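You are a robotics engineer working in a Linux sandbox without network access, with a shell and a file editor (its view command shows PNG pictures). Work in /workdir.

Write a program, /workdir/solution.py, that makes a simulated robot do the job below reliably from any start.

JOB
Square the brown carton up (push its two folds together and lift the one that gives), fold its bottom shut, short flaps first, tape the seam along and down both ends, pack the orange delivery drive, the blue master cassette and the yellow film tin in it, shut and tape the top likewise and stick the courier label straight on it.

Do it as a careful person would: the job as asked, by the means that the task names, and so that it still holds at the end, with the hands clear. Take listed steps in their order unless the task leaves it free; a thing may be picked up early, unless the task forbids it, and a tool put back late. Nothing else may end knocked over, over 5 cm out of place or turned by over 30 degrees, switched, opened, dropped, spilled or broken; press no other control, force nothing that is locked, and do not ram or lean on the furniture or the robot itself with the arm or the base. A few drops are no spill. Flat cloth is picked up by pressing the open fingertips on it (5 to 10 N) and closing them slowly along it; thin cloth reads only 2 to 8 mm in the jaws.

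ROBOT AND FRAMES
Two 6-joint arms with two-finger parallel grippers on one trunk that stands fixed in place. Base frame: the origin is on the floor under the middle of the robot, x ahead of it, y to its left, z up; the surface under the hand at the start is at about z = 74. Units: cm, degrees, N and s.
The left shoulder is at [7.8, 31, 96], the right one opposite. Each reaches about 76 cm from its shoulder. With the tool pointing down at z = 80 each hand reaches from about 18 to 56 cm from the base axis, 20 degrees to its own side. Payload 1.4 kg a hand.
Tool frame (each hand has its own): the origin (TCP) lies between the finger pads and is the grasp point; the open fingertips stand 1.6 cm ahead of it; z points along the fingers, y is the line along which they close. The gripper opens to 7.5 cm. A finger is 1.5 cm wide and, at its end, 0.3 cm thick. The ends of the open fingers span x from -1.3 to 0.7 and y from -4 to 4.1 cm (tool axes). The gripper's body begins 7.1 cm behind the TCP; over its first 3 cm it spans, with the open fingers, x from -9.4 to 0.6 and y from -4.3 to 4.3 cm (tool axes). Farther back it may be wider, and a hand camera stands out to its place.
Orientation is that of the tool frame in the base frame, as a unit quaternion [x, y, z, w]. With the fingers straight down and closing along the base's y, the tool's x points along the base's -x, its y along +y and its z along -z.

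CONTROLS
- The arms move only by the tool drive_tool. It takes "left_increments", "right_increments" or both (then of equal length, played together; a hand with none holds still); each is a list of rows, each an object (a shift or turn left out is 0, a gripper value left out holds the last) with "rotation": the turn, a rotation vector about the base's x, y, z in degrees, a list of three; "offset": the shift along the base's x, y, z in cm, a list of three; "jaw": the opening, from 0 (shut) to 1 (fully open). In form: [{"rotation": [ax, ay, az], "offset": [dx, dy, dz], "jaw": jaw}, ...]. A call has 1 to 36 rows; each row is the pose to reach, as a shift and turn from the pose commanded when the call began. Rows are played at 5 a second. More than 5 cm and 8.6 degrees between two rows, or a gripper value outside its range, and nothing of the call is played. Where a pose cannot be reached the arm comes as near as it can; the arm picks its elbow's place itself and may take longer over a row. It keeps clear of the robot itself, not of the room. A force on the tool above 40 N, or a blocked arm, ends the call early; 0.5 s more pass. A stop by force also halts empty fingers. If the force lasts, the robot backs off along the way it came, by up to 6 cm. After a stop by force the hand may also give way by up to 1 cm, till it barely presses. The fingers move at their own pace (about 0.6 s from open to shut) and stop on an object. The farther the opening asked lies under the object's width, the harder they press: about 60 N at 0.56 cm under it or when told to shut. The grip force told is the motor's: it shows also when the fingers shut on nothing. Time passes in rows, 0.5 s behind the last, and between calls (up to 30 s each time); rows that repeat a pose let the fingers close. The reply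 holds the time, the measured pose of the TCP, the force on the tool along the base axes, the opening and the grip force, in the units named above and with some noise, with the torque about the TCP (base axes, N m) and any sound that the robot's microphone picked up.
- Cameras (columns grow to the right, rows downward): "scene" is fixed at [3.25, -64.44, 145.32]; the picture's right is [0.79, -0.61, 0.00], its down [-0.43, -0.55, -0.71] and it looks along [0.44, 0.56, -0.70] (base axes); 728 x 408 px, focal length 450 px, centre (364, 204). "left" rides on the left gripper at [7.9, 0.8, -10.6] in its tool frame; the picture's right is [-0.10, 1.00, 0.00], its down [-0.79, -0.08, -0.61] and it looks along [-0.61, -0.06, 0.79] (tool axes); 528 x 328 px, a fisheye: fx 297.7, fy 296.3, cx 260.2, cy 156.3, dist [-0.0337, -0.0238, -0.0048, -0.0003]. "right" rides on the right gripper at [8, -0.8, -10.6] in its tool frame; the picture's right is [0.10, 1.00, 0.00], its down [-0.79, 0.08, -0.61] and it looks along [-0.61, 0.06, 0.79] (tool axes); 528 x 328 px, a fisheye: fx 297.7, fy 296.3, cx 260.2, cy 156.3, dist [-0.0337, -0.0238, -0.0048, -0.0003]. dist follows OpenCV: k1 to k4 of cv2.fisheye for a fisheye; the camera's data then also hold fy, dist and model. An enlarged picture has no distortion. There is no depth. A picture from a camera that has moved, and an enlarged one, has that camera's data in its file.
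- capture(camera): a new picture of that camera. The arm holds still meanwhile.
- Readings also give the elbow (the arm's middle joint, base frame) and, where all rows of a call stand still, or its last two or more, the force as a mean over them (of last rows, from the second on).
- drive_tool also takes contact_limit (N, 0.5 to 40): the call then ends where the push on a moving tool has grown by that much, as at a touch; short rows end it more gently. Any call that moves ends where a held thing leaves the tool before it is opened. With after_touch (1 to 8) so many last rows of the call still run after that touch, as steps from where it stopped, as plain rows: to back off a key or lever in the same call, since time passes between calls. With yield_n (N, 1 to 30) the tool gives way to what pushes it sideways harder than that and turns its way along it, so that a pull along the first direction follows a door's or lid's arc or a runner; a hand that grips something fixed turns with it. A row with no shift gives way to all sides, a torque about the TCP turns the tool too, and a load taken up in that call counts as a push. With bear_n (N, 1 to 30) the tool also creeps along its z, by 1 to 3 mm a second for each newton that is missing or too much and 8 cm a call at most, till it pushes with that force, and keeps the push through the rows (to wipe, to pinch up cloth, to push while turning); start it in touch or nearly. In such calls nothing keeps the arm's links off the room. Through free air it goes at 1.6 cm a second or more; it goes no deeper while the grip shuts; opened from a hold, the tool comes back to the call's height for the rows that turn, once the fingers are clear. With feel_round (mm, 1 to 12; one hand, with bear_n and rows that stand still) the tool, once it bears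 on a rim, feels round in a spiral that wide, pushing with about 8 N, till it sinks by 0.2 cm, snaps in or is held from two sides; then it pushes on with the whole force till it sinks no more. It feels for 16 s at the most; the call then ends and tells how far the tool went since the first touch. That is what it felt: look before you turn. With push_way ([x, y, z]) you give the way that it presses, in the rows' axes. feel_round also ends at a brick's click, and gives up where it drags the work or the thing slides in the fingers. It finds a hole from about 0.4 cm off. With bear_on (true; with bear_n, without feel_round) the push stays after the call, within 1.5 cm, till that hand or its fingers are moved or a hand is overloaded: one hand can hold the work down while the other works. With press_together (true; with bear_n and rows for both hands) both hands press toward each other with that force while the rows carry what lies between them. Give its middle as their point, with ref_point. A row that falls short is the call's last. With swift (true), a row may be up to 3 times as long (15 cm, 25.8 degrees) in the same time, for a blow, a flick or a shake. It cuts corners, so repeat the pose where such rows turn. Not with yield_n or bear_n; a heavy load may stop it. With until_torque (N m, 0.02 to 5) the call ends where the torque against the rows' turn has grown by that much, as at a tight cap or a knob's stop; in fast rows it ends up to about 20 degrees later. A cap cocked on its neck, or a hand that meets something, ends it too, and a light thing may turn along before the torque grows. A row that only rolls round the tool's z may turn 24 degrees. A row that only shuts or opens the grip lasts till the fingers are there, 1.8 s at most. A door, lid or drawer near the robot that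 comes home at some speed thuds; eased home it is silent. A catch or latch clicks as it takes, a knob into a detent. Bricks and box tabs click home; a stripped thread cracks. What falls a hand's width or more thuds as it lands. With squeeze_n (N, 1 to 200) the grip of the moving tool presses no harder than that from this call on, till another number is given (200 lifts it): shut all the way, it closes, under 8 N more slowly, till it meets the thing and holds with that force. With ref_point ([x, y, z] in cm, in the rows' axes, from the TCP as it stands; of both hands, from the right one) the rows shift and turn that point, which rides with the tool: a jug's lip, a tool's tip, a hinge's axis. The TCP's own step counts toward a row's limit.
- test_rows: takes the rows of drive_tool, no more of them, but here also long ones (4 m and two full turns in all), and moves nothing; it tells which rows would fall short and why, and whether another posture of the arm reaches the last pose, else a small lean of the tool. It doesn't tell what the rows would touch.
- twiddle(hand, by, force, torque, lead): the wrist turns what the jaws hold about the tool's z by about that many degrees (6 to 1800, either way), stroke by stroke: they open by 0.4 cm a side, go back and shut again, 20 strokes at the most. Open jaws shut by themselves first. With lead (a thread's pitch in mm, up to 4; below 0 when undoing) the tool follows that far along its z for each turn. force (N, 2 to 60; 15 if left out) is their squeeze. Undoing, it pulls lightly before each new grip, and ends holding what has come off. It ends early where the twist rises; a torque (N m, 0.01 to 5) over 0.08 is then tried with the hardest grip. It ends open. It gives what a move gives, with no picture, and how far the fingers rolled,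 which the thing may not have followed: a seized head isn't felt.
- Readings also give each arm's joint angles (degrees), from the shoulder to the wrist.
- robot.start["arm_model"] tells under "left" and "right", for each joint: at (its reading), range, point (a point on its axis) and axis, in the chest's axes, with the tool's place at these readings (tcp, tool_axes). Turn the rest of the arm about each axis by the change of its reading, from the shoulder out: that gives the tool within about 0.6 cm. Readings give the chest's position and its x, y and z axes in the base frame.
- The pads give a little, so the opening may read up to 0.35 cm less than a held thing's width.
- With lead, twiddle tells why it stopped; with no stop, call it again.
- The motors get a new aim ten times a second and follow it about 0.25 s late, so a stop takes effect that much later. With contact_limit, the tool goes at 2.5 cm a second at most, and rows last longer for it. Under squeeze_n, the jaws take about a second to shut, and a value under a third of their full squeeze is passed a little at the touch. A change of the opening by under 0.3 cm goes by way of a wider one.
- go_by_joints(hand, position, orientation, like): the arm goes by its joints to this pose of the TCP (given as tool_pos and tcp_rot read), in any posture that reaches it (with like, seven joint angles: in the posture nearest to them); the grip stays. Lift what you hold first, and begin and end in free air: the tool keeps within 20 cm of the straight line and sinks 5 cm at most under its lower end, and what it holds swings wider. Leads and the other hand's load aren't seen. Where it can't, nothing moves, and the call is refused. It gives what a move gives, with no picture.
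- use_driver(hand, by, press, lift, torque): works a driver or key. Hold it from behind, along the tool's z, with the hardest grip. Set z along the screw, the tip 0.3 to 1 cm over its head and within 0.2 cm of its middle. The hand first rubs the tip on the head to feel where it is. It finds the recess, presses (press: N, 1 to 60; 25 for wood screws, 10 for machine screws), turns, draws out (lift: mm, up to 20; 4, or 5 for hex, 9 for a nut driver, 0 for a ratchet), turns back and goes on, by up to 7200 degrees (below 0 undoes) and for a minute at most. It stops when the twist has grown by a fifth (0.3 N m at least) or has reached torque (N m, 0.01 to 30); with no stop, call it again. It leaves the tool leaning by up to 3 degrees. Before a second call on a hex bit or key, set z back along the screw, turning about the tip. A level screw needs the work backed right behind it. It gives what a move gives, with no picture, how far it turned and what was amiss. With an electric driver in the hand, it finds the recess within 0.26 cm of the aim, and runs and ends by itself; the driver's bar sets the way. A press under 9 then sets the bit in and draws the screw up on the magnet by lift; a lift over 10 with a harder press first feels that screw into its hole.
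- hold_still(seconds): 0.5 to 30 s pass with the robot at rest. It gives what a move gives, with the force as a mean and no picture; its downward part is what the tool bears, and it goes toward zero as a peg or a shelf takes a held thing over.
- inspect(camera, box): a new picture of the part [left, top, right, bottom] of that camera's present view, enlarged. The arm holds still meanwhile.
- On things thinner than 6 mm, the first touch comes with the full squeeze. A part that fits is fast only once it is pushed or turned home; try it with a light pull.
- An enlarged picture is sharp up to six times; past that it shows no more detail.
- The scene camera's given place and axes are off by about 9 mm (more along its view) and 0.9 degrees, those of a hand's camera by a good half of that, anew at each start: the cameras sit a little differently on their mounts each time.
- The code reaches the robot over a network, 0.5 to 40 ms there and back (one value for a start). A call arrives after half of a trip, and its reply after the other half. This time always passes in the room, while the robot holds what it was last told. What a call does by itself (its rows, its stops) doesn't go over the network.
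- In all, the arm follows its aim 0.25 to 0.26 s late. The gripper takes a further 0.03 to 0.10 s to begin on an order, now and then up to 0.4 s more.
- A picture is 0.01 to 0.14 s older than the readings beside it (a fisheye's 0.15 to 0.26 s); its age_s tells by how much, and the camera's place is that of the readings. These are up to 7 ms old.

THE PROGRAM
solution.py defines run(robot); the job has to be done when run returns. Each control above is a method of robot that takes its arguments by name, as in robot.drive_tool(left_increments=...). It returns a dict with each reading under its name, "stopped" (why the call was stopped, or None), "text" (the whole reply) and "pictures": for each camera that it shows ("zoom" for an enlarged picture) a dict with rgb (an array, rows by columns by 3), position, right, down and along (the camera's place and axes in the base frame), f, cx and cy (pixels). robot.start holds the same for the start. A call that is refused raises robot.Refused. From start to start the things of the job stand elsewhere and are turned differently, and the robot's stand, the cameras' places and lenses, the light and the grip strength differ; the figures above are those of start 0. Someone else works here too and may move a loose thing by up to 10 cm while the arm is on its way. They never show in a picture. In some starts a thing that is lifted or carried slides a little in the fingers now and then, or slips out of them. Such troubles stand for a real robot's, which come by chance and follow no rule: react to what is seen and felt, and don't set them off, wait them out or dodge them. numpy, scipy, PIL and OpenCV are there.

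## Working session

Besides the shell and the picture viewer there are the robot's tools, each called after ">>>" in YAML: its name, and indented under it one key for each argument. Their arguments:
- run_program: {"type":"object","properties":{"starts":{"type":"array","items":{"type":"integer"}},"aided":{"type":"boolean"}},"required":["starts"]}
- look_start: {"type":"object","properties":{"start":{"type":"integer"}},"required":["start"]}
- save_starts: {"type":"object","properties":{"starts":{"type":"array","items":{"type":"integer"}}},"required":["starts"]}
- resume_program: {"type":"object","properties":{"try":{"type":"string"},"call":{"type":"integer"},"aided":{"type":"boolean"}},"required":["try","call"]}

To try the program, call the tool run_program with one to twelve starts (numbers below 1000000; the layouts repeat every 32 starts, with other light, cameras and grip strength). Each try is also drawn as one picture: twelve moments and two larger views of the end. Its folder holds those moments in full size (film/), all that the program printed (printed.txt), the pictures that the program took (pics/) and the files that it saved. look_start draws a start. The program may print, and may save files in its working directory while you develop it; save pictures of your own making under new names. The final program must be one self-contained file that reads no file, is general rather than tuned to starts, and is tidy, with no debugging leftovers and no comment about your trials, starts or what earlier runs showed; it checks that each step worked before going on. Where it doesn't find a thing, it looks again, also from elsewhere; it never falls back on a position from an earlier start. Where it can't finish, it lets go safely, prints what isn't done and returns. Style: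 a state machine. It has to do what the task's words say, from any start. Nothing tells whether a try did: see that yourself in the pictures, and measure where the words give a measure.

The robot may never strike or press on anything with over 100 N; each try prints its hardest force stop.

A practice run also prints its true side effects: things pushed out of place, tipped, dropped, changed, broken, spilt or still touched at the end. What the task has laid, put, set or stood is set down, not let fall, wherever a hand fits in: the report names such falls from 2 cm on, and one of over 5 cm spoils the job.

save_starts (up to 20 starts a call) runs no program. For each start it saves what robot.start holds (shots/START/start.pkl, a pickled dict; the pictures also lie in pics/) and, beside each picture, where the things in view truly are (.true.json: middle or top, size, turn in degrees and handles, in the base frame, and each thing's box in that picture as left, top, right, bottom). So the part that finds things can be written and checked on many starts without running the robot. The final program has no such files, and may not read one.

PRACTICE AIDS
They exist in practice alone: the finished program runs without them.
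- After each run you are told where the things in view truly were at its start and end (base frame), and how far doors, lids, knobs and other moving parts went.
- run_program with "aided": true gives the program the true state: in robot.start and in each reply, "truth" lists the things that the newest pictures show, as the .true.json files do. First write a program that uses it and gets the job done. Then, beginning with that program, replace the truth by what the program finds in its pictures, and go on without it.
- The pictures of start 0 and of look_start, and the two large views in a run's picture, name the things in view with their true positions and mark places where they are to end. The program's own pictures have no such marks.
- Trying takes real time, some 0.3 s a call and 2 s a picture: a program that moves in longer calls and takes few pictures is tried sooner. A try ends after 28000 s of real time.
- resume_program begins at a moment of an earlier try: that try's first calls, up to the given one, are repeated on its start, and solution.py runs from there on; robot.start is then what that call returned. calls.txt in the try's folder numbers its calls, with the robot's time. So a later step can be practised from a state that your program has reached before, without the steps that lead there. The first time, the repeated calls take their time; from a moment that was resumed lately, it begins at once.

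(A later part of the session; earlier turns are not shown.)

```bash
cd /workdir; sed -n 520,900p src/f_job.py
```

```text
        for inward, lower, tilt, push, press in ((0, 0.8, 62, 8, 0), (1.2, 1.2, 57, 9, 0), (2.2, 2.5, 49, 7, 3),
                                                 (3.0, 3.3, 41, 4, 5), (3.5, 4.8, 33, 1, 5)):
            crease += within(end.shifted(-lower * Z), holding(last - inward * Y, 15, tilt, push, press))
        arms.move(*crease, speed=4)
        arms.move(*within(end, holding(last + 5 * Y, 15, 30, 0)), speed=6)
        fallen, carton.values = carton.values, vec(*end.p[:2], 97, 95)
        carton.lying, carton.short = False, carton.CREASED
        try:
            self.eyes.locate(carton)
        except Trouble:
            carton.lying, carton.short, carton.values = True, 0, fallen
            raise
        if abs(carton.values[3] - 90) > 25:
            raise Trouble("the carton does not stand square")
        return self.short_flaps

    # ---- flaps

    def facing(self, yaw, height=0.0):
        """The standing carton's frame, by whichever end heads nearer to `yaw`."""
        x, y, own = self.carton.values[:3]
        return level(x, y, yaw + wrap(own - yaw, 180), height)

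    def fold(self, steps, stops, speed, slack=3.5):
        """Fold a flap with each hand. At the stops the fingertips must have kept up, or they go back the way they came."""
        arms = self.arms
        self.pilot.go(steps[0], dict.fromkeys(HANDS, 0))
        for first, last in zip((0, *stops), stops):
            arms.move(*steps[first + 1:last + 1], speed=speed)
            if arms.lag() > slack:
                arms.move(*({hand: pose.shifted(NOTHING) for hand, pose in step.items()} for step in steps[last::-1]), speed=speed)
                raise Trouble("a flap did not fold")

    def spread_flaps(self):
        """Ease the long flaps apart, since the short ones catch on a long flap that leans in."""
        carton = self.carton
        if carton.long:
            return self.long_flaps
        self.swing(level(*self.flat_place.p[:2], 80), (15.0, 35.0))
        frame = self.facing(80, carton.lid + 4.9)

        def plan(pitch, tilt):
            return [{hand: finger(hand, frame @ (side * y * Y + z * Z), pitch, tilt, side * push * frame.R[:, 1]) for hand, side in SIDE.items()}
                    for y, z, push in ((4, 4, 0), (4, 0, 0), (5.8, 0, 0), (7.3, 0, 3), (5.8, 0, 0), (4.5, 0, 0), (4.5, 4, 0))]

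        over, *steps = self.pilot.steps(plan, self.pilot.solids(carton), pitch=(15, 25, 35), tilt=(30, 22, 38))
        self.pilot.go(over, dict.fromkeys(HANDS, 0))
        self.arms.move(*steps, speed=6)
        self.eyes.locate(carton)
        return self.short_flaps

    def short_flaps(self):
        """Bend the short flaps far in, one while the other keeps the carton square, so that they spring back level."""
        carton = self.carton
        frame = self.facing(90, carton.waist + carton.SHORT_HINGE) @ Pose(R=turn(Z, -90))
        pushed = np.clip((frame.p - self.flat_place.p)[1], -2.5, 2.5) * (carton.short == carton.CREASED)

        def plan(hand, pitch, tilt):
            rest = min(carton.short + 11 * SIDE[hand] * pushed, 50)  # in creasing, the carton went toward the flap that gave more

            def on(angle, push=0.0, gap=0.0):
                c, s, _ = spoke(angle)
                normal = vec(0, c, s)
                at = vec(-1.2, 10.17 - 5.6 * s, 5.6 * c) + (0.4 + gap) * normal
                return either(hand, at, pitch, np.interp(angle, (25, 90, 155), (tilt, 18, 7)), -push * normal)

            fold = [on(angle, min(0.25 * (angle - rest), 5.5)) for angle in np.linspace(rest, 120, 8)]
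            bend, wait = [on(138, 5.5), on(156, 6), on(156, 6), on(138, 4), on(120, 2.5)], [on(120, 4)] * 5
            return within(frame, on(rest, 0, 3), *fold, *(bend + wait if hand == "left" else wait + bend), on(95), on(75), on(75, 0, 9))

        steps = self.pilot.pair(plan, self.pilot.solids(carton), tilt=(40, 30, 20), pitch=(16, 20))
        self.fold(steps, (4, 10, 15), 6)
        self.arms.move(*steps[16:], speed=6)
        carton.short = 88
        self.eyes.locate(carton)
        return self.long_flaps

    def carry(self, *way):
        """Take the standing carton between two fingertips, one on each long side, and their middle through the frames."""
        def plan(hand, pitch, tilt):
            def at(frame, push=4.0, gap=0.0):
                return within(frame, either(hand, (7.1 + gap) * Y, pitch, tilt, -push * Y))[0]

            return [at(way[0], 0, 3), at(way[0], 0), *map(at, way), at(way[-1], 0), at(way[-1], 0, 3.5)]

        beside, *steps = self.pilot.pair(plan, self.pilot.solids(self.carton), pitch=(15, 25, 35, 45, 55), tilt=(60, 55, 50))
        self.pilot.go(beside, dict.fromkeys(HANDS, 0))
        self.arms.move(*steps, speed=5)

    def swing(self, place, tolerance=(2.0, 6.0)):
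        """Slide the standing carton round to a place."""
        carton = self.carton
        for _ in range(4):
            begin = self.facing(heading(place.R[:, 0]))
            if (begin.gap(place) < tolerance).all():
                return
            if carton.long:
                self.carry(*(begin.toward(place, share).shifted(3.8 * Z) for share in (0, 0.5, 1)))
            else:
                self.tow(begin, place)
            carton.values[:3] = *place.p[:2], heading(place.R[:, 0])
            self.eyes.locate(carton)
            tolerance = 1.25 * np.array(tolerance)
        raise Trouble("the carton did not slide to its place")

    def tow(self, begin, place):
        """Pinch an open long flap and draw the carton by it."""
        arms, least = self.arms, wrap(heading(place.R[:, 0]) - heading(begin.R[:, 0]))

        def plan(hand, side, back, lean, pitch, angle):
            hold = Pose((0, side * 6.67, self.carton.lid + 4.4), turn(Z, back) @ turn(Y, -lean) @ DOWN)
            way = [Pose(begin.toward(place, share).p, turn(Z, share * angle) @ begin.R) @ hold for share in np.linspace(0, 1, 7)]
            first, last = (Pose(pose.p + 5 * Z, turn(spoke(self.pilot.outward(hand, pose.p) - 90), pitch) @ pose.R)
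                           for pose in (way[0], way[-1]))
            return [{hand: pose} for pose in (first, *way, last)]

        steps = self.pilot.steps(plan, self.pilot.solids(self.carton), hand=("right", "left"), side=(1, -1), back=(0, 180),
                                 lean=(0, 15, -15, 30, -30), pitch=(10, 25), angle=(least, least - math.copysign(180, least)))
        (hand,) = steps[0]
        self.pilot.park(OTHER[hand])
        self.pilot.go(steps[0], {hand: 4.5})
        arms.move(steps[1], speed=6)
        arms.move(jaws={hand: 0})
        arms.move(*steps[2:-1], spin=30, speed=10)
        arms.move(jaws={hand: 3.5})
        arms.move(steps[-1], speed=8)

    def long_flaps(self):
        """Fold both long flaps down and leave the left hand's open fingers across the seam."""
        carton, arms = self.carton, self.arms
        self.swing(self.tape_place)
        lid = self.facing(0, carton.lid)

        def plan(hand, pitch, tilt, x):
            def on(angle, gap=0.0):
                c, s, _ = spoke(angle)
                normal = vec(0, c, s)
                at = vec(x, 6.67 - 5.4 * s, 5.4 * c - 0.18) + (0.4 + gap) * normal
                return either(hand, at, pitch, tilt - angle * 20 / 90, -min(0.3 * angle, 7.5) * normal)
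            return within(lid, on(0, 2.5), *(on(angle) for angle in (0, 10, 25, 40, 55, 70, 80, 90)))

        steps = self.pilot.pair(plan, self.pilot.solids(carton), pitch=(15, 25, 35, 45, 55), tilt=(48,), x=(0, -2, -4))
        self.fold(steps, (5, 8), 4, 6.0 if carton.long else 3.5)
        if any((lid.inv() @ arms.tip(hand))[2] > 1.8 for hand in HANDS):
            raise Trouble("the long flaps did not go down")
        carton.long = 90

        def spread(y, z, press=0.0):
            return {"left": finger("left", (-4.3, y, z), 33, 0, -press * Z)}

        keep = finger("right", lid.inv() @ arms.tip("right"), 10, 52, -8.5 * Z)
        arms.move(*within(lid, {"left": finger("left", (-2, 4.3, 7.5), 35, 20), "right": keep}))
        arms.move(*within(lid, spread(1.8, 6.5)), jaws={"left": 3.6})
        arms.move(*within(lid, spread(1.3, 4), spread(0.1, 2.5, 5), spread(-0.3, 0.5, 8), spread(-0.1, 0.5, 22)), speed=4)
        arms.move(*within(lid, {"right": finger("right", (0, -10, 6), 10, 52)}))
        return self.take_gun

    # ---- taping

    def slide_gun(self, goal):
        """Slide the gun round over the table by its handle."""
        gun, hold = self.gun, Gun.SLIDING_HOLD
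        self.grasp_gun(hold, 3.0)
        self.arms.move(*({"right": gun.frame.toward(goal, share) @ hold} for share in np.linspace(0, 1, 6)))
        gun.values[:] = *goal.p[:2], heading(goal.R[:, 0])
        self.leave("right")
        self.eyes.locate(gun, ["right"])

    def grasp_gun(self, hold, borne):
        gun, to_tool = self.gun, hold.inv()
        _, grasp = self.come_to(gun, "right", lambda: within(gun.frame, {"right": hold.shifted(9 * Z)}, {"right": hold}), 6)
        self.arms.move(grasp, speed=8)
        self.grip("right", gun, 2.2, np.column_stack([to_tool @ [(0, 0, 2.9), Gun.ROLLER, (-17.5, -2.5, 2.9)], (6.0, 3.0, 2.0)]))
        self.arms.load["right"] = (borne, to_tool @ Gun.MIDDLE)

    def take_gun(self):
        """Take the gun with the camera on the roller's side."""
        arms = self.arms
        self.eyes.locate(self.gun, ["right"])
        self.turn_gun()
        self.grasp_gun(Gun.TAPING_HOLD, Gun.WEIGHT)
        hold = arms.aim["right"]
        arms.move({"right": hold.shifted(Z)}, {"right": hold.shifted(9 * Z)}, speed=8)
        return self.tape

    def tape(self):
        """Roll tape up the far end, along the seam and down the near end, and tip the gun to cut it."""
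        carton, arms, pilot = self.carton, self.arms, self.pilot
        lid = self.facing(0, carton.lid)
        taper, bare = Taper(arms, lid), self.eyes.look(["left"])
        pilot.go(taper.far_steps()[0])
        arms.move(taper.far_steps()[1], speed=6)
        taper.sight(*bare, *self.eyes.look(["left"]))
        taper.up_far_end()
        taper.begin_seam()
        carton.taped = True

        def aside(yaw, pitch):
            return within(lid, {"left": finger("left", (0, 17, 7), pitch, 0, yaw=yaw)})

        arms.move(*within(lid, *({"left": finger("left", at, pitch)} for at, pitch in (((-5, 0, 0.5), 33), ((-6, 2, 3), 40), ((-6, 9, 3), 40)))), speed=8)
        arms.move(*pilot.steps(aside, pilot.solids(), yaw=(-30, -15, 0), pitch=(35, 45)))
        taper.finish_seam()

        def steady(**values):
            return [{**left, **right} for right in [{}] + taper.near_steps() for left in taper.steadying(**values)]

        steadying = pilot.steps(steady, x=(1, 3, -1, 5), yaw=(0, -20, 20), tilt=(35, 28, 42))[:3]
        pilot.go(steadying[0], {"left": 0})
        arms.move(*steadying[1:], speed=6)
        taper.down_near_end()
        arms.move(*steadying[::-1], speed=10)
        return self.lay_gun_down

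    def lay_gun_down(self):
        self.put_back("right")
        return self.check_tape

    def check_tape(self):
        """Look for gaps in the tape, along the seam and down both ends, and feel whether it holds the flaps down."""
        carton, eyes = self.carton, self.eyes
        views = eyes.locate(carton)
        lid = self.facing(0, carton.lid)
        far, near = (lid @ Pose(R=turn(Z, yaw)) @ Pose(10.35 * X, turn(Y, 90)) for yaw in (0, 180))
        views += eyes.lookout({"right": far.p}, 7, aside=60, lean=25) + eyes.lookout({"left": near.p}, 7, lean=30)
        contrast = np.r_[eyes.tape_contrast(views, lid, range(-9, 10)),
                         eyes.tape_contrast(views, far, (1, 2, 3, 4)), eyes.tape_contrast(views, near, (1, 2, 3, 4))]
        if self.feel(carton.lid + 1.2):
            carton.taped = False
            raise Trouble("the tape does not hold the flaps")
        return self.take_label if carton.floored else self.turn_over

    def feel(self, height):
        """Tells whether the left fingertips meet a long flap on their way down to a height."""
        def plan(pitch):
            return within(self.facing(0, height), *({"left": finger("left", (0, 3, z), pitch)} for z in (6, 0)))

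        over, down = self.pilot.steps(plan, pitch=(15, 25, 35))
        self.pilot.go(over, {"left": 0})
        self.arms.move(down, speed=6, dwell=1)
        push = self.arms.push("left")
        self.arms.move(over)
        return push[2] < -4.5

    # ---- turning over and packing

    def turn_over(self):
        """Lift the carton by the long flaps that it stands on, so that it swings round, and set it on its bottom."""
        carton, others = self.carton, self.pilot.solids(self.carton)
        begin, swept = self.facing(0), slab(range(0, 19, 2), (-8, 0, 8), [5])
        frame = max((level(*begin.p[:2], yaw) for yaw in (0, -10, -20, -30)), key=lambda f: min(others.distance(f @ swept).min(), 0))
        way = ((-2, 3.8), (-1, 7), (0, 10.5), (-2, 13), (-2, 16), (0, 19), (2, 19), (2, 12.7))
        self.carry(begin @ Pose((-2, 0, 3.8)), *(frame @ Pose((x, 0, z)) for x, z in way))
        carton.floored, carton.taped, carton.short, carton.long = True, False, 0, 0
        self.eyes.locate(carton)
        if self.feel(carton.lid + carton.FLAP - 2.3):
            carton.floored, carton.taped, carton.short, carton.long = False, True, 90, 90
            raise Trouble("the carton did not swing round")
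        return self.pack

    def lowering(self, item, frame):
        """Steps that take an item into the carton, the hand leaning to keep its camera and wrist off the flaps."""
        end = np.sign(item.place)
        x = end * max(abs(item.place), 2.5)
        return within(frame, *({"left": finger("left", (x, -1.1, z), -12 if item.layer else -17, -11 * end, yaw=90 + 90 * end)}
                               for z in (20, 6 + item.layer, 2.1 + item.layer)))

    def pack(self):
        """Put the next item into the carton."""
        carton, arms, pilot, item = self.carton, self.arms, self.pilot, self.unpacked[0]
        self.swing(self.pack_place, (3.0, 10.0))
        pilot.park("right")
        self.eyes.locate(item, ["left"])
        self.make_handy(item, [carton.frame @ slab((-10.5, 10.5), (-7, 7), (0, 9))])
        frame = self.facing(heading(self.pack_place.R[:, 0]))
        over, low, down = self.lowering(item, frame)
        offset = max(2.5 - abs(item.place), 0)

        def plan(yaw, lean):
            return within(item.frame @ Pose(R=turn(Z, yaw)), *({"left": finger("left", (-offset, 0, z), -lean)} for z in (5, 0.45)))

        above, grasp = self.come_to(item, "left", lambda: pilot.steps(
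            plan, pilot.solids(item), OPENING, yaw=range(0, 360, 45 if item.round else 180),
            lean=np.arange(12 if item.layer else 17, -4, -2.5)), OPENING)
        arms.move(grasp, speed=6)
        self.grip("left", item, item.width, [(side * (item.length / 2 - 3) - offset, 0, 1.0, 2.5) for side in (1, -1)], 30)
        arms.move(above, speed=8)
        pilot.go(over)
        arms.move(low, speed=10)
        arms.move(down, speed=4)
        self.let_go("left", 1.2)
        arms.move(low, over, speed=10)
        return self.look_inside

    def look_inside(self):
        """See whether the item lies in the carton; if not, it is fetched again."""
        item, frame = self.unpacked[0], self.facing(heading(self.pack_place.R[:, 0]))
        self.pilot.go(self.lowering(item, frame)[0], {"left": OPENING})
        (view,) = self.eyes.look(["left"])
        if all(view.area(colour, frame.shifted((2.7 + item.layer) * Z), 18, 11) > 2 for colour in item.patches):
            self.unpacked.remove(item)
            item.values = None
        self.eyes.locate(self.carton)
        return self.pack if self.unpacked else self.spread_flaps

    # ---- label, and tidying up

    def take_label(self):
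        """Pinch the label's free end and peel it off the feeder."""
        arms, pilot, feeder = self.arms, self.pilot, self.feeder
        self.swing(self.tape_place, (4.0, 10.0))
        self.eyes.locate(feeder, ["left"])

        def plan(pitch, tilt):
            return within(feeder.frame, *({"left": finger("left", (x, 0, z), pitch, tilt, roll=-90)}
                                          for x, z in ((-8, 8), (-3.8, 7.5), (-6.8, 9), (-11, 14))))

        choice, _ = pilot.choose(plan, pilot.solids(feeder), 3.4, pitch=(65, 60, 55), tilt=(10, 20, 30, 40, 0))
        before, edge, *away = plan(**choice)
        self.label_tilt, self.label_skew = choice["tilt"], 0.0
        pilot.go(before, {"left": 3.4})
        arms.move(edge, speed=5)
        arms.move(jaws={"left": 0})
        arms.move(*away, speed=4)
        (behind,) = self.eyes.look(["left"])
        pilot.cargo["left"] = np.array([(0, 0, z, 4.0) for z in (4, 8)])
        pilot.go(self.offering(-2, -4.5, 8))
        label = Pose(arms.tip("left"), self.facing(0).R @ turn(Y, 30)) @ Pose(3.9 * X)
        match, skew = self.eyes.find_label(self.eyes.lookout({"right": label.p}, 7, lean=0), label)
        if match < 0.25 and behind.area("pale", feeder.frame @ Pose((0.9, 0, 7.5)), 5, 5) > 10:
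            pilot.cargo["left"] = np.empty((0, 4))
            raise Trouble("the label stayed on its feeder")
        if match > 0.3 and abs(skew) > 7:  # it has turned in the fingers
            self.label_skew = 0.7 * skew
        return self.stick_label

    def offering(self, x, y, z):
        """The step that holds the label, sloping down along the seam, at a place over the lid."""
        pose = finger("left", (x, y, z), 64, self.label_tilt, yaw=-self.label_skew, roll=-90)
        return {"left": self.facing(0, self.carton.lid) @ pose}

    def stick_label(self):
        """Lay the label's far end on the lid, hold it there with the right hand, slip the left one out and press it on."""
        arms, pilot, left = self.arms, self.pilot, self.offering

        def right(x, z, press=0.0):
            return {"right": self.facing(0, self.carton.lid) @ finger("right", (x, 0, z), 35, 0, -press * Z, yaw=65)}

        arms.move(left(-2, 0, 8))
        arms.move(left(-2, 0, 4.5), left(-3.1, 0, 1.6), speed=3)
        pilot.cargo["left"] = np.zeros((1, 4))
        pilot.go(right(4, 4), {"right": 0})
        pilot.cargo["left"] = np.empty((0, 4))
        arms.move(right(4, 0.3), right(4, 0.3, 8), speed=5)
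        arms.move(left(-3.1, 0, 1.8), jaws={"left": 1.1}, dwell=3)
        arms.move(left(-5.4, 0, 2.2), left(-8, 0, 2.5), left(-10, 0, 5), speed=4)
        pilot.park("left")
        arms.move(right(4, 0.3), right(4, 3), right(-3, 3), right(-3, 0.3), right(-3, 0.3, 8), right(-3, 0.3), right(-3, 5), speed=5)
        return self.check_label

    def check_label(self):
        views = self.eyes.locate(self.carton)
        match, skew = max(self.eyes.find_label([view], self.facing(0, self.carton.lid)) for view in views)
        if match < 0.25 or abs(skew) > 8:
            print("Not done: the label does not lie straight on the lid.")
        return self.tidy

    def tidy(self):
        """Slide the gun back to where it lay and take the hands away."""
        self.eyes.locate(self.gun, ["right"])
        if (self.gun.frame.gap(self.gun_home) > (2.5, 12)).any():
            self.slide_gun(self.gun_home)
        self.pilot.park()
        return None


def run(robot):
    Job(robot).run()
```

```bash
cd /workdir; cat src/a_core.py src/b_things.py
```

```text
import collections
import contextlib
import itertools
import math
import re

import cv2
import numpy as np
from scipy.spatial import ConvexHull
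from scipy.spatial.transform import Rotation

# ---------------------------------------------------------------- geometry

X, Y, Z = np.eye(3)
NOTHING = np.zeros(3)
DOWN = np.diag([-1.0, 1.0, -1.0])
TIP = np.array([-0.3, 0.0, 1.6])  # the end of the shut fingers, in the tool frame
SIDE = {"left": 1, "right": -1}
HANDS = tuple(SIDE)
OTHER = {"left": "right", "right": "left"}
TABLE = 74.0
OPENING = 7.5


class Trouble(Exception):
    """A step did not do what it was meant to do."""


def vec(*values):
    return np.array(values, float)


def unit(v):
    return np.asarray(v, float) / np.linalg.norm(v)


def spoke(degrees):
    """The level unit vector with that heading: cosine, sine, 0."""
    return vec(math.cos(math.radians(degrees)), math.sin(math.radians(degrees)), 0)


def heading(v):
    return math.degrees(math.atan2(v[1], v[0]))


def wrap(degrees, period=360.0):
    return (degrees + period / 2) % period - period / 2


def from_rotvec(degrees):
    return cv2.Rodrigues(np.radians(np.asarray(degrees, float)))[0]


def to_rotvec(matrix):
    return Rotation.from_matrix(matrix).as_rotvec(degrees=True)


def turn(axis, degrees):
    return from_rotvec(axis * degrees)


class Pose:
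    """A rigid frame: origin p and axes R (as columns). As a tool's pose it may carry a force that a tool point exerts."""

    def __init__(self, p=NOTHING, R=np.eye(3), force=NOTHING, point=NOTHING):
        self.p, self.R, self.force, self.point = np.array(p, float), np.array(R, float), np.array(force, float), point

    def __matmul__(self, other):
        if isinstance(other, Pose):
            return Pose(self.p + self.R @ other.p, self.R @ other.R, self.R @ other.force, other.point)
        return np.asarray(other, float) @ self.R.T + self.p

    def inv(self):
        return Pose(-self.R.T @ self.p, self.R.T)

    def shifted(self, offset):
        return Pose(self.p + offset, self.R)

    def toward(self, other, share):
        spin = from_rotvec(share * to_rotvec(other.R @ self.R.T))
        return Pose(self.p + share * (other.p - self.p), spin @ self.R, self.force + share * (other.force - self.force),
                    other.point if other.force.any() else self.point)

    def gap(self, other):
        """Distance and angle to another pose."""
        return vec(np.linalg.norm(other.p - self.p), np.linalg.norm(to_rotvec(other.R @ self.R.T)))


def placing(point, at, axes, force=NOTHING):
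    """The pose with these axes whose own `point` lies at `at` and exerts `force` there."""
    return Pose(np.asarray(at, float) - axes @ point, axes, force, point)


def level(x, y, yaw, height=0.0):
    """A frame on the table, or that high over it."""
    return Pose((x, y, TABLE + height), turn(Z, yaw))


def finger(hand, at, pitch=0.0, tilt=0.0, force=NOTHING, yaw=0.0, roll=0.0):
    """The pose with the fingertips at `at`: pitched to point ahead, and tilted out to the hand's own side."""
    axes = turn(Z, yaw) @ turn(Y, -pitch) @ turn(X, -SIDE[hand] * tilt) @ turn(Z, -SIDE[hand] * roll) @ DOWN
    return placing(TIP, at, axes, force)


def within(frame, *steps):
    """Steps, {hand: Pose}, that are given in a frame, in the base frame."""
    return [{hand: frame @ pose for hand, pose in step.items()} for step in steps]


    """Steps for both hands, from the steps of each."""
    return [{**a, **b} for a, b in zip(left, right)]


def either(hand, at, pitch, tilt, force=NOTHING):
    """A step with the left fingertips at `at`, or for the right hand its mirror image."""
    mirror = vec(1, SIDE[hand], 1)
    return {hand: finger(hand, mirror * at, pitch, tilt, mirror * force)}


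# ---------------------------------------------------------------- arms

class ArmModel:
    """Kinematics of one arm in the base frame."""

    USED = [0, 1, 3, 4, 5, 6]
    STIFFNESS = np.radians([8000.0, 8000.0, 8000.0, 1000.0, 1000.0, 1000.0])  # N cm per degree
    SHOULDER, UPPER, FORE, CUFF, WRIST = (2.0, 0.0, 4.09), 26.4, (24.5, 6.0), 7.4, (-4.39, 0.0, -16.62)

    def __init__(self, model, chest):
        self.at = np.array(model["at"], float)[self.USED]
        self.low, self.high = np.array(model["range"], float)[self.USED].T
        self.high[3] -= 6.0  # the wrist meets the forearm before its stop
        self.points = chest @ np.array(model["point"], float)[self.USED]
        self.axes = np.array([chest.R @ unit(model["axis"][k]) for k in self.USED])
        axes = Rotation.from_matrix(np.array(model["tool_axes"]).T).as_matrix()
        self.tool = chest @ Pose(model["tcp"], axes)
        self.bias = np.zeros(6)  # true joint angles less their readings
        self.seat = Pose()  # takes the arm from where it is said to stand to where it does

    def chain(self, joints):
        """Tool pose, and each joint's point and axis."""
        R, p = self.seat.R, self.seat.p
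        points, axes = np.empty((6, 3)), np.empty((6, 3))
        for k, angle in enumerate(np.radians(joints - self.at)):
            points[k], axes[k] = R @ self.points[k] + p, R @ self.axes[k]
            R = R @ cv2.Rodrigues(self.axes[k] * angle)[0]
            p = points[k] - R @ self.points[k]
        return Pose(p, R) @ self.tool, points, axes

    def posture(self, goal):
        """Joint angles for a pose in closed form, whatever the joints' ranges."""
        goal = self.seat.inv() @ goal
        wrist, base = goal @ self.WRIST, self.points[0]
        swing = heading(wrist - base)
        plane = turn(Z, swing)
        x, _, z = (plane.T @ goal.R).T
        pitch = heading((z[0], -z[2]))
        level = turn(Y, pitch) @ -Z
        roll = heading((level @ x, np.cross(level, x) @ z))
        out, _, up = plane.T @ (wrist - base) - self.SHOULDER - self.CUFF * turn(Y, pitch) @ X
        upper, fore = self.UPPER, math.hypot(*self.FORE)
        bend = math.acos(np.clip((out ** 2 + up ** 2 - upper ** 2 - fore ** 2) / (2 * upper * fore), -1, 0.995))
        lift = heading((up, out)) - heading((upper + fore * math.cos(bend), fore * math.sin(bend)))
        elbow = math.degrees(bend) + heading(self.FORE)
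        side, lean = np.sign(self.axes[0, 2]), math.degrees(math.asin(np.clip(z[1], -1, 1)))
        return vec(side * swing, lift, elbow, pitch - lift - elbow + 90, 90 - side * lean, side * roll)

    def solve(self, goal, margin=3.0):
        """Joint angles for a pose, place before turn, and the degrees (1 mm as one) that they miss it by."""
        low, high = self.low + self.bias + margin, self.high + self.bias - margin
        joints = np.clip(self.posture(goal), low, high)
        for _ in range(30):
            pose, points, axes = self.chain(joints)
            spin = cv2.Rodrigues(goal.R @ pose.R.T)[0].ravel()
            error = np.concatenate([goal.p - pose.p, 3.0 * spin])
            J = np.vstack([np.cross(axes, pose.p - points).T, 3.0 * axes.T])
            push = J.T @ error
            for _ in range(2):
                step = np.degrees(np.linalg.solve(J.T @ J + (0.05 + error @ error) * np.eye(6), push))
                held = ((joints <= low) & (step < 0)) | ((joints >= high) & (step > 0))
                if not held.any():
                    break
                J[:, held], push[held] = 0.0, 0.0
            if np.abs(step).max() < 0.02:
                break
            joints = np.clip(joints + step * min(1.0, 25.0 / np.abs(step).max()), low, high)
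        return joints, 10 * np.linalg.norm(error[:3]) + math.degrees(np.linalg.norm(spin))

    def room(self, joints):
        """Degrees left to the nearest joint limit."""
        return min((joints - self.bias - self.low).min(), (self.high + self.bias - joints).min())

    def give(self, joints, point):
        """How far each joint gives way, in degrees for each newton on a tool point."""
        pose, points, axes = self.chain(joints)
        return np.cross(axes, pose @ point - points) / self.STIFFNESS[:, None]


class Arms:
    """Both arms. A step, {hand: Pose}, tells where the tools are to be; the orders allow for the soft joints."""

    SHORTFALL = r"(left|right) hand out of reach.*?row (\d+).*?short by ([\d.]+) cm and ([\d.]+) degrees"

    def __init__(self, robot):
        self.robot, self.reading = robot, robot.start
        chest = Pose(robot.start["chest position"], np.array(robot.start["chest axes"]).T)
        self.model = {hand: ArmModel(robot.start["arm_model"][hand], chest) for hand in HANDS}
        self.load = {hand: (0.0, NOTHING) for hand in HANDS}  # weight carried, and where in the tool
        self.aim, self.sent, self.heard = {}, {}, []
        self.adrift = {}  # by how many cm rows have fallen short, which leaves the commanded pose unknown by that much
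        for hand in HANDS:
            self.take_as_read(hand)

    def take_as_read(self, hand):
        self.aim[hand], self.sent[hand], self.adrift[hand] = self.pose(hand), self.read_pose(hand), 0.0

    def anchor(self, hand):
        """Make a hand's commanded pose known again, by ordering outright the pose that it is read at."""
        if self.adrift[hand]:
            position, orientation, joints = (self.reading[hand + name] for name in ("_tool_pos", "_tcp_rot", "_joint angles"))
            self.take_as_read(hand)
            with contextlib.suppress(self.robot.Refused):
                self.reading = self.robot.go_by_joints(hand=hand, position=position, orientation=orientation, like=joints)

    def read_pose(self, hand):
        return Pose(self.reading[hand + "_tool_pos"], Rotation.from_quat(self.reading[hand + "_tcp_rot"]).as_matrix())

    def rest(self):
        self.reading = self.robot.hold_still(seconds=0.5)

    def joints(self, hand):
        return np.array(self.reading[hand + "_joint angles"], float)[ArmModel.USED] + self.model[hand].bias

    def pose(self, hand):
        return self.model[hand].chain(self.joints(hand))[0]

    def tip(self, hand):
        return self.pose(hand) @ TIP

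    def lag(self):
        """How far fingertips are from where they are meant to be."""
        return max(np.linalg.norm(self.tip(hand) - self.aim[hand] @ TIP) for hand in HANDS)

    def width(self, hand):
        return self.reading[hand + "_width"]

    def strained(self, hand, joints, pose):
        """The joint angles to order so that the arm rests at `joints` with its load and the pose's force."""
        model, (weight, centre) = self.model[hand], self.load[hand]
        pushes = ((pose.force, pose.point), (weight * Z, centre))
        return joints + sum(model.give(joints, point) @ force for force, point in pushes if force.any())

    def order(self, hand, pose):
        model = self.model[hand]
        joints = self.strained(hand, model.solve(pose, 4.0)[0], pose)
        if model.room(joints) < 3.0:
            joints = model.solve(model.chain(joints)[0])[0]
        return model.seat.inv() @ model.chain(joints - model.bias)[0]

    def push(self, hand, point=TIP):
        """The force that a tool point exerts, from how far the joints have given way."""
        model, joints = self.model[hand], self.joints(hand)
        ordered = model.solve(model.seat @ self.sent[hand], -10.0)[0] + model.bias
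        return np.linalg.lstsq(model.give(joints, point), ordered - self.strained(hand, joints, Pose()), rcond=None)[0]

    def move(self, *steps, speed=15.0, spin=38.0, jaws=None, dwell=0, **options):
        """Go straight through the steps at cm/s and degrees/s; `jaws` gives openings in cm."""
        jaws = jaws or {}
        path = [{hand: self.aim[hand] for hand in HANDS if any(hand in step for step in (jaws, *steps))}]
        clock = [0.0]
        for step in steps or [{}]:
            pairs = [(path[-1][hand], pose) for hand, pose in step.items()]
            times = [max(*a.gap(b) / (speed, spin), np.linalg.norm(a.force - b.force) / (3 * speed)) for a, b in pairs]
            clock.append(clock[-1] + max(times + [1e-3]))
            path.append({**path[-1], **step})
        rows = [{hand: self.sent[hand] for hand in path[0]}]
        for moment in np.linspace(0, clock[-1], math.ceil(5 * clock[-1]) + 1)[1:]:
            leg, share = divmod(np.interp(moment, clock, np.arange(len(clock))) - 1e-9, 1)
            before, after, last = path[int(leg)], path[int(leg) + 1], rows[-1]
            row = {hand: self.order(hand, before[hand].toward(after[hand], share)) for hand in last}
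            parts = int(np.max([last[hand].gap(row[hand]) / (4.9, 8.4) for hand in last])) + 1
            rows += [{hand: last[hand].toward(row[hand], (k + 1) / parts) for hand in last} for k in range(parts)]
        rows = rows[1:] + rows[-1:] * dwell
        for chunk in np.array_split(rows, math.ceil(len(rows) / 36)):
            self.play(chunk, jaws, options)
        self.aim.update(path[-1])

    def play(self, rows, jaws, options):
        call = {}
        for hand in rows[0]:
            begin = self.sent[hand]
            jaw = {"jaw": float(jaws[hand] / OPENING)} if hand in jaws else {}
            call[hand + "_increments"] = [{"offset": (row[hand].p - begin.p).tolist(),
                                           "rotation": to_rotvec(row[hand].R @ begin.R.T).tolist(), **jaw} for row in rows]
        self.reading = self.robot.drive_tool(**call, **options)
        self.heard.append(str(self.reading.get("heard") or ""))
        if self.reading["stopped"]:
            for hand in HANDS:
                self.take_as_read(hand)
            raise Trouble(self.reading["stopped"])
        played = len(rows)
        for hand, row, length, angle in re.findall(self.SHORTFALL, self.reading["text"]):
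            played = min(played, int(row))
            self.adrift[hand] += 0.1 + float(length) + float(angle) / 8
        self.sent.update(rows[played - 1])
        if max(self.adrift.values()) > 4.0:
            for hand in rows[0]:
                self.anchor(hand)
                self.aim[hand] = self.pose(hand)
            raise Trouble("a pose was out of reach")
        if played < len(rows):
            self.play(rows[played:], jaws, options)
# ---------------------------------------------------------------- things

CORNERS = np.array(list(itertools.product((-1.0, 1.0), repeat=3)))


def block(centre, *halves):
    """Corners of a block, from its centre and three half edges."""
    return centre + CORNERS @ np.array(halves, float)


def slab(xs, ys, zs):
    return np.array(list(itertools.product(xs, ys, zs)), float)


def sheet(length, width):
    """A grid of points on a rectangle round the origin."""
    steps = np.linspace(-0.5, 0.5, 60)
    return slab(length * steps, width * steps, [0]).reshape(60, 60, 3)


def drum(x, y, radius, zs):
    return np.array([vec(x, y, z) + radius * spoke(angle) for z in zs for angle in range(0, 360, 15)])


class Thing:
    """A thing on the table, made of convex parts. Its values are x, y, yaw and whatever else shapes it.

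    `patches` tells which parts show which colour; a later patch covers an earlier one.
    """

    YAWS = range(0, 180, 6)

    def __init__(self, name, parts, patches):
        self.name, self.own_parts, self.patches, self.values = name, parts, patches, None

    @property
    def frame(self):
        return level(*self.values[:3])

    def parts(self, values=None):
        frame = self.frame if values is None else level(*values)
        return [frame @ part for part in self.own_parts]

    def variants(self):
        """What the values after x, y and yaw may be."""
        return [self.values[3:]]

    def bounds(self, values=None):
        """The middle and the radius of a ball round the thing."""
        corners = np.vstack(self.parts(values))
        middle = (corners.min(0) + corners.max(0)) / 2
        return middle, np.linalg.norm(corners - middle, axis=1).max()


class Item(Thing):
    """A thing to pack. It lies in the carton `place` cm from the middle and `layer` cm over the floor."""

    def __init__(self, name, colour, size, sticker, place, layer=0.0):
        self.length, self.width, self.height = size
        self.colour, self.place, self.layer, self.round = colour, place, layer, self.length == self.width
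        self.radius = self.width / 2 if self.round else math.hypot(self.length, self.width) / 2
        body = drum(0, 0, self.radius, (0, self.height)) if self.round else block(self.height / 2 * Z, *np.diag(size) / 2)
        super().__init__(name, [body, block(self.height * Z, *np.diag([*sticker, 0.05]) / 2)], {colour: [0], "pale": [1]})


class Gun(Thing):
    """The tape gun, lying on its side: the origin is under the middle of the roll and the handle points along -x."""

    YAWS = range(-180, 180, 6)
    ROLLER, GRIP, MIDDLE, WEIGHT = vec(10.7, -5.85, 2.9), vec(-9.7, -2.55, 2.9), vec(-1.9, -0.85, 2.9), 4.7
    SLIDING_HOLD = Pose(GRIP, turn(Y, -30) @ DOWN)
    TAPING_HOLD = Pose(GRIP, turn(Y, -30) @ turn(Z, 180) @ DOWN)

    def __init__(self):
        roll, hub, roller = drum(0, 0, 5.15, (0.5, 5.3)), drum(0, 0, 3.65, (5.3, 5.5)), drum(*self.ROLLER[:2], 1.25, (0.4, 5.4))
        handle = slab((-18.75, -6.7), (-3.55, -1.55), (1.3, 4.5))
        super().__init__("tape gun", [roll, hub, handle, roller], {"orange": [0], "red": [2, 1]})


class Feeder(Thing):
    """The label feeder: the origin is under the middle of the label, which juts out along -x."""

    YAWS = range(-66, 67, 6)

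    def __init__(self):
        body, label = slab((-1.9, 9.2), (-5.7, 5.7), (0, 7.3)), slab((-5, 3.6), (-2.8, 2.8), (7.4, 7.5))
        super().__init__("label feeder", [body, label, slab((-5, 0), (-2.8, 2.8), (0, 7.4))], {"dark": [0], "pale": [1]})


class Carton(Thing):
    """The carton. Its values are x, y, the heading of the long walls and the angle between neighbouring walls.

    `lying`, it rests on a long wall, whose middle x and y give. Standing, it rests on open flaps or (`floored`) on
    its shut bottom; `short` and `long` then tell how far the upper flaps are folded, from 0 (open) to 90 (shut).
    """

    LENGTH, WIDTH, CARD, FLAP, SHORT_HINGE, LONG_HINGE = 20.0, 13.0, 0.35, 6.65, 4.45, 4.8
    FLAT, AJAR, SLANTED = 2.0, 14.0, 48.0  # between the walls: as it comes, once the creases have given, and sprung back from square
    CREASED, SPRUNG = 28.0, 45.0  # the short flaps once they hold the carton square, and the long ones when let go

    def __init__(self):
        super().__init__("carton", [], {"card": range(9)})
        self.lying, self.floored, self.taped, self.short, self.long = True, False, False, 0, 0

    @property
    def waist(self):
        """Height of the standing walls' middle over the table."""
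        return self.LONG_HINGE + (0.3 if self.floored else self.FLAP)

    @property
    def lid(self):
        """Height of the shut long flaps over the table."""
        return self.waist + self.LONG_HINGE + self.CARD / 2

    def variants(self):
        return [[self.FLAT], [self.SLANTED / 2], [self.SLANTED]] if self.lying else super().variants()

    def parts(self, values=None):
        x, y, yaw, corner = self.values if values is None else values
        across = spoke(180 - corner)
        short, long = across * self.WIDTH / 2, X * self.LENGTH / 2
        frame = (level(x, y, yaw, self.CARD) @ Pose(R=turn(X, 90)) @ Pose(short) if self.lying
                 else level(x, y, yaw, self.waist))
        walls = ((long, short, np.cross(across, Z), self.SHORT_HINGE, self.short), (short, long, Y, self.LONG_HINGE, self.long))
        skin = self.CARD * max(across[1], 0.3)
        plates = [block(NOTHING, long + skin * X, short + skin * across, Z * self.LONG_HINGE)]
        for (middle, half, normal, hinge, upper), side in itertools.product(walls, (1, -1)):
            out = side * normal
            centre = side * middle + out * self.CARD / 2
            for end, angle in ((Z, upper), (-Z, 90 * self.floored)):
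                c, s, _ = spoke(angle)
                leaf = (c * end - s * out) * self.FLAP / 2
                plates.append(block(centre + end * hinge + leaf, half - 0.3 * unit(half), leaf,
                                    (c * out + s * end) * self.CARD / 2))
        return list(frame @ np.array(plates))


class Solids:
    """Convex parts to keep away from."""

    def __init__(self, parts):
        planes = [np.unique(ConvexHull(part).equations.round(3), axis=0) for part in parts] or [[(0, 0, 0, 99.0)]]
        self.firsts = np.cumsum([0] + [len(some) for some in planes[:-1]])
        self.planes = np.vstack(planes)

    def distance(self, points):
        return np.maximum.reduceat(points @ self.planes[:, :3].T + self.planes[:, 3], self.firsts, axis=-1).min(-1)
```

```bash
cd /workdir; cat src/c_pilot.py; for s in 12 13 42; do echo == $s; ls runs/079_*start$s/ | head -20; grep -n '^!' runs/079_*start$s/log.txt | cut -c1-260; done
```

```text
# ---------------------------------------------------------------- finding poses and ways that keep clear

class Pilot:
    """Rates poses by the room that they leave, picks among plans, and takes the hands through free air."""

    AMPLE = 1.5
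    ELBOW = 38.0  # with the elbow bent less than this, the force reading is wild
    # Balls that fill a hand, in the tool frame: x, y, z, radius, and the share of the opening that adds to y.
    HAND = np.array([(x, side * y, z, radius, side * share)
                     for x, y, z, radius, share in ((-0.3, 0.1, 1.1, 0.6, 0.5), (-1.0, 0.2, -1.2, 1.2, 0.5),
                                                    (-2.0, 0.4, -4.2, 1.8, 0.5), (-4.6, 0.4, -3.2, 1.4, 0.5),
                                                    (-8.0, 0.5, -5.6, 1.6, 0.5), (-1.0, 2.8, -8.7, 1.8, 0),
                                                    (-7.8, 2.8, -8.7, 1.8, 0))
                     for side in (1, -1)]
                    + [(-4.4, 0, -12.5, 3.5, 0), (3.5, 0, -12.2, 1.2, 0), (8.7, 0, -11.6, 2.5, 0)])
    FINGERS = 6  # so many of the balls are the fingers' ends

    def __init__(self, arms, things):
        self.arms, self.things = arms, things
        self.cargo = {hand: np.empty((0, 4)) for hand in HANDS}  # balls round what a hand carries

    def solids(self, *spared):
        return Solids([part for thing in self.things if thing not in spared and thing.values is not None
                       for part in thing.parts()])

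    def balls(self, hand, joints, opening, laden=True):
        """Centres and radii of balls round a hand, its cargo, upper arm, wrist and forearm."""
        pose, points, axes = self.arms.model[hand].chain(joints)
        own = np.vstack([self.HAND[:, :4] + np.outer(self.HAND[:, 4], (0, opening, 0, 0))] + [self.cargo[hand]] * laden)
        elbow = points[2] + 6 * unit(np.cross(points[3] - points[2], axes[2]))
        wrist = points[4] + np.outer((-3.5, 2.0), SIDE[hand] * axes[4])
        centres = np.vstack([pose @ own[:, :3], np.linspace(points[1], points[2], 5)[2:], wrist, np.linspace(points[3], elbow, 4)])
        return centres, np.r_[own[:, 3], 4.5, 4.5, 6.0, 4.0, 4.5, 6.0, 4.0, 4.0, 5.0]

    def busy(self, hand):
        return self.arms.aim[hand].force.any() or len(self.cargo[hand]) > 0

    def margin(self, step, avoid=None, opening=0.0, beside=None):
        """The least room in cm at a step, to joint limits (at five degrees a cm), the robot, the table and solids.

        `beside` holds the balls of hands that stay where they are.
        """
        rooms, shapes = [], dict(beside or {})
        for hand, pose in step.items():
            model = self.arms.model[hand]
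            joints = model.posture(pose)
            centres, radii = self.balls(hand, joints, opening)
            short = np.linalg.norm(centres[:2].mean(0) - pose @ self.HAND[:2, :3].mean(0))
            rooms.append((centres[:, 2] - radii)[self.FINGERS:len(self.HAND)].min() - TABLE + 1.0)
            if avoid:
                rooms.append((avoid.distance(centres) - radii).min())
            ordered = self.arms.strained(hand, joints, pose)
            if pose.force.any():
                centres = self.balls(hand, ordered, opening)[0]
            shapes[hand] = (centres, radii)
            trunk = np.linalg.norm(np.maximum(centres[:, ::2] - (14.2, 84.5), 0), axis=1)
            shoulder = np.linalg.norm(np.maximum(centres - model.points[0], (-99, -99, 4)) - 4 * Z, axis=1) - 5
            pole = np.linalg.norm(centres[:, :2] - (-1.5, 0), axis=1) + 1.5
            rooms += [(np.min([trunk, shoulder, pole], 0) - radii).min() - 1.5,
                      min(model.room(joints) - 3, model.room(ordered) - 3, min(joints[2], ordered[2]) - self.ELBOW) / 5 - short]
        if len(shapes) == 2:
            rooms.append(self.apart(*shapes.values()))
        return min(rooms)

    @staticmethod
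    def apart(first, second):
        distances = np.linalg.norm(first[0][:, None] - second[0], axis=-1)
        return (distances - 1.2 * (first[1][:, None] + second[1])).min()

    def choose(self, plan, avoid=None, opening=0.0, **ranges):
        """The values, early in their ranges, with which plan(**values) gives steps with ample room; and that room."""
        best = (-math.inf, None, None)
        beside = {hand: self.balls(hand, self.arms.joints(hand), self.arms.width(hand)) for hand in HANDS if self.busy(hand)}
        for ranks in sorted(itertools.product(*(range(len(values)) for values in ranges.values())), key=sum):
            cost, room = 0.08 * sum(ranks), self.AMPLE
            if room - cost <= best[0]:
                break
            choice = {name: values[rank] for (name, values), rank in zip(ranges.items(), ranks)}
            for step in plan(**choice):
                room = min(room, self.margin(step, avoid, opening, beside))
                if room - cost <= best[0]:
                    break
            else:
                best = (room - cost, choice, room)
        return best[1:]

    def steps(self, plan, *rooms, **ranges):
        """The steps of the plan with the values that choose() picks."""
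        return plan(**self.choose(plan, *rooms, **ranges)[0])

    def pair(self, plan, *rooms, **ranges):
        """Steps for both hands together, each with the values that suit it."""
        return together(*(self.steps(plan, *rooms, hand=[hand], **ranges) for hand in HANDS))

    def way(self, hand, places, goal, opening):
        """Poses from a hand's place to the goal that keep clear of the things and the other arm; and the room lacking."""
        arms, model, other = self.arms, self.arms.model[hand], OTHER[hand]
        begin, avoid = places[hand].shifted(NOTHING), self.solids()
        beside = self.balls(other, arms.model[other].solve(places[other])[0], arms.width(other))

        def room(pose):
            return self.margin({hand: pose}, avoid, opening, {other: beside})

        def ladder(pose):
            rungs = np.array([model.solve(pose.shifted(3 * k * Z), 6.0 if k else 3.0)[0] for k in range(10)])
            rungs[1:, 2] = np.maximum(rungs[1:, 2], self.ELBOW + 8)
            return rungs

        ends = [(pose.p, room(pose) - 0.3) for pose in (begin, goal)]
        ups, downs, rise = ladder(begin), ladder(goal), round((goal.p[2] - begin.p[2]) / 3)
        routes = []
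        for up, down in {(0, 0), (1, 1), (3, 0), (0, 3), *((k + max(rise, 0), k + max(-rise, 0)) for k in (0, 1, 2, 4, 6))}:
            first, last = ups[:up + 1], downs[:down + 1][::-1]
            for shoulder, elbow in ((0, 0), (-15, 0), (-25, 22)):
                middle = (first[-1] + last[0]) / 2 + (0, shoulder, elbow, 0, 0, 0)
                routes.append(np.vstack([first, middle, last]))
        best = (math.inf, None, None)
        for knots in sorted(routes, key=lambda knots: np.abs(np.diff(knots, axis=0)).max(1).sum()):
            legs = np.abs(np.diff(knots, axis=0)).max(1)
            cost, poses = 0.01 * legs.sum(), []
            for joints in np.vstack([np.linspace(a, b, int(leg / 5) + 2)[1:] for a, b, leg in zip(knots, knots[1:], legs)]):
                if cost >= best[0]:
                    break
                poses.append(model.chain(joints)[0])
                wanted = min(2.0, *(least + 0.3 * np.linalg.norm(poses[-1].p - end) for end, least in ends))
                cost += max(0.0, wanted - room(poses[-1])) ** 2
            if cost < best[0]:
                best = (cost, poses[:-1] + [goal], cost - 0.01 * legs.sum())
        return best[1], best[2] + max(0.0, -self.apart(self.balls(hand, downs[0], opening), beside)) ** 2

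    def go(self, step, jaws=None, speed=22.0):
        """Take the hands to a step through free air, one after the other; an idle hand makes way if it has to."""
        arms, jaws = self.arms, jaws or {}
        for hand in step:
            arms.anchor(hand)
        orders = [list(order) for order in itertools.permutations(step.items())]
        orders += [[(other, self.parked(other)), *order] for order in orders for other in [OTHER[order[0][0]]]
                   if not self.busy(other)]
        best = (math.inf, None)
        for order in orders:
            places, legs, lack = dict(arms.aim), [], 0.0
            for hand, goal in order:
                if hand in jaws or (places[hand].gap(goal) > (0.1, 0.5)).any():
                    poses, lacking = self.way(hand, places, goal, max(arms.width(hand), jaws.get(hand, 0)))
                    places[hand], lack = goal, lack + lacking
                    legs.append((hand, poses))
            best = min(best, (lack, legs), key=lambda option: option[0])
            if lack < 0.5:
                break
        for hand, poses in best[1]:
            arms.move(*({hand: pose} for pose in poses), speed=speed, spin=41, jaws={hand: jaws[hand]} if hand in jaws else {})

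    @staticmethod
    def parked(hand):
        return finger(hand, (34, 36 * SIDE[hand], 95), 15)

    def park(self, *hands):
        self.go({hand: self.parked(hand) for hand in hands or HANDS})

    def outward(self, hand, point):
        """The heading from a hand's shoulder to a point."""
        return heading(point - self.arms.model[hand].points[0])

    def reach(self, hand, points):
        """The level distance from a hand's shoulder to points."""
        return np.linalg.norm((points - self.arms.model[hand].points[0])[..., :2], axis=-1)
== 12
calls.txt
film
film.png
log.txt
my
pics
printed.txt
rec.pkl
shares.txt
solution.py
17:!! #210 tape: stopped in row 1 (right hand): the held thing left the tool; the commanded pose is now the measured one
29:!! #306 tape: the tape did not take on the near end
56:!! #458 pack: stopped in row 1 (right hand): the force on the tool passed its limit at 40 N (the readings are from after the stop); the commanded pose is now the measured one
66:!! #536 look_inside: the carton was not found
73:!! #591 recover: the carton was not found
80:!! #646 recover: the carton was not found
87:!! #701 recover: the carton was not found
89:!! #701 Not done: look_inside and the steps after it.
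== 13
calls.txt
film
film.png
log.txt
my
pics
printed.txt
rec.pkl
shares.txt
solution.py
17:!! #210 tape: stopped in row 1 (right hand): the held thing left the tool; the commanded pose is now the measured one
29:!! #308 tape: the tape did not take on the near end
57:!! #600 pack: the carton did not slide to its place
60:!! #710 pack: the carton did not slide to its place
63:!! #820 pack: the carton did not slide to its place
66:!! #929 pack: the carton did not slide to its place
68:!! #930 Not done: pack and the steps after it.
== 42
calls.txt
film
film.png
log.txt
my
pics
printed.txt
rec.pkl
shares.txt
solution.py
21:!! #256 tape: the tape did not take on the flaps
28:!! #294 tape: stopped in row 1 (right hand): the held thing left the tool; the commanded pose is now the measured one
63:!! #608 tape: the tape did not take on the far end
70:!! #638 long_flaps: a pose was out of reach
79:!! #663 long_flaps: a pose was out of reach
88:!! #688 long_flaps: a pose was out of reach
90:!! #689 Not done: long_flaps and the steps after it.
```

```bash
cd /workdir; cat tools/play.py | head -120; cat tools/tr.py
```

```text
exec(open('/workdir/tools/lib.py').read())
class Play:
    """A recorded run: views by call number."""
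    def __init__(s,run,st):
        s.key=(run,st); s.rec=load_rec(s.key); s.start=dict(s.rec[0]['reply']); d=rundir(s.key)
        s.start['pictures']={c:dict(p,rgb=cv2.imread(next(f for f in (d+'/my/000_%s.png'%c,d+'/pics/000_%s.png'%c,'/workdir/shots/%d/pics/000_%s.png'%(st,c)) if os.path.exists(f)))[:,:,::-1].copy()) for c,p in s.start['pictures'].items()}
        s.job=Job(s); s.E=s.job.eyes; s.A=s.job.arms; s.first=[s.E.view(c,p) for c,p in s.start['pictures'].items()]
        s.shots=[k for k,r in s.rec.items() if r['name'] in('capture','inspect')]; s.at=0
    def view(s,k):
        s.A.reading=next(s.rec[j]['reply'] for j in range(k,-1,-1) if j in s.rec and 'left_tool_pos' in s.rec[j]['reply'])
        return s.E.view(s.rec[k]['args']['camera'],load_pic(s.key,k,s.rec))
    def truth(s,thing,k=9999):
        T=truth_upto(s.rec,k); T['label0']=next(truth_of(r)['courier label'] for r in s.rec.values() if 'courier label' in truth_of(r))
        return true_values(T,set(truth_of(s.rec[k])) if k in s.rec else T,thing)
    def state(s,k):
        s.exact=True; return restore(s.job,next(s.rec[j]['state'] for j in range(k,-1,-1) if j in s.rec and 'state' in s.rec[j]))
    def feed(s):
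        def look(cams):
            out=[s.view(k) for k in s.shots[s.at:s.at+len(cams)]]; s.at+=len(cams); return out
        s.E.look=look; s.job.pilot.go=lambda *a,**k:None
def show(s,parts,txt='',size=200):
    V=s.view; im=V.rgb[:,:,::-1].copy(); im[V.seen==0]//=2; k=size/im.shape[0]; im=cv2.resize(im,None,fx=k,fy=k,interpolation=cv2.INTER_AREA)
    for (_,ch),col in zip(s.patches,((0,255,0),(255,0,255))):
        m=cv2.resize(s.silhouette(parts,ch,s.shift)[0],im.shape[1::-1]); cv2.drawContours(im,cv2.findContours(m,cv2.RETR_LIST,cv2.CHAIN_APPROX_NONE)[0],-1,col,1)
    cv2.putText(im,txt,(2,12),0,.45,(0,255,255)); return im
KEEP=[]; _refine=refine
def refine(sightings,shape,*a,**k):
    r=_refine(sightings,shape,*a,**k); KEEP.append((sightings,shape(r[0]),r[1])); return r
def trace(run,st,a,b,k0=None):
    P=Play(run,st); P.state(k0 or b); P.T={}
    for k in range(a,b+1):
        r=P.rec.get(k)
        if not r or r['name']!='drive_tool': continue
        P.A.reading=r['reply']; P.n=k; P.T=truth_upto(P.rec,k); P.fresh=set(truth_of(r)); y=r['reply']
        print('#%d n%d'%(k,max(len(r['args'].get(h+'_increments',[])) for h in HANDS)),*['%s %s F%s'%(h[0],f1(P.A.tip(h)-74*Z),f1(y[h+'_force'],0)) for h in HANDS],Spy.carton(P),y.get('heard') or '')
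def guntrace(run,st,a,b):
    P=Play(run,st); P.state(b)
    for k in range(a,b+1):
        r=P.rec.get(k)
        if not r or r['name']!='drive_tool' or 'red tape gun' not in truth_of(r): continue
        A=P.A; A.reading=r['reply']; T=truth_upto(P.rec,k); g=T['red tape gun']; c=np.array(g['centre']); E=A.pose('right')@Gun.TAPING_HOLD.inv()
        B,_=true_box(T); B=Pose(B.p+4.98*Z,turn(Z,wrap(heading(B.R[:,0])-30,180)+30)); d=E.R.T@(c-g['handles'][0])
        R=Rotation.align_vectors([unit(c-g['handles'][0])],[E.R@unit(vec(9.35,1.75,0))])[0].as_matrix()@E.R
        print('#%d'%k,'read',f1(B.inv()@(E@Gun.ROLLER)),'true',f1(B.inv()@(c+R@vec(14.1,-5,0))),'handle',f1(E.inv()@g['handles'][0]),'dir %.1f %.1f'%(heading(d)-10.6,heading(d[::2])),'w%.2f'%A.width('right'),'g%.0f'%r['reply']['right_grip_force'],r['reply'].get('heard') or '')
import sys
exec(open('/workdir/tools/play.py').read())
run=int(sys.argv[1])
for a in sys.argv[2:]:
    st,k0,k1=map(int,a.split(':')); print('--',st); trace(run,st,k0,k1)
```

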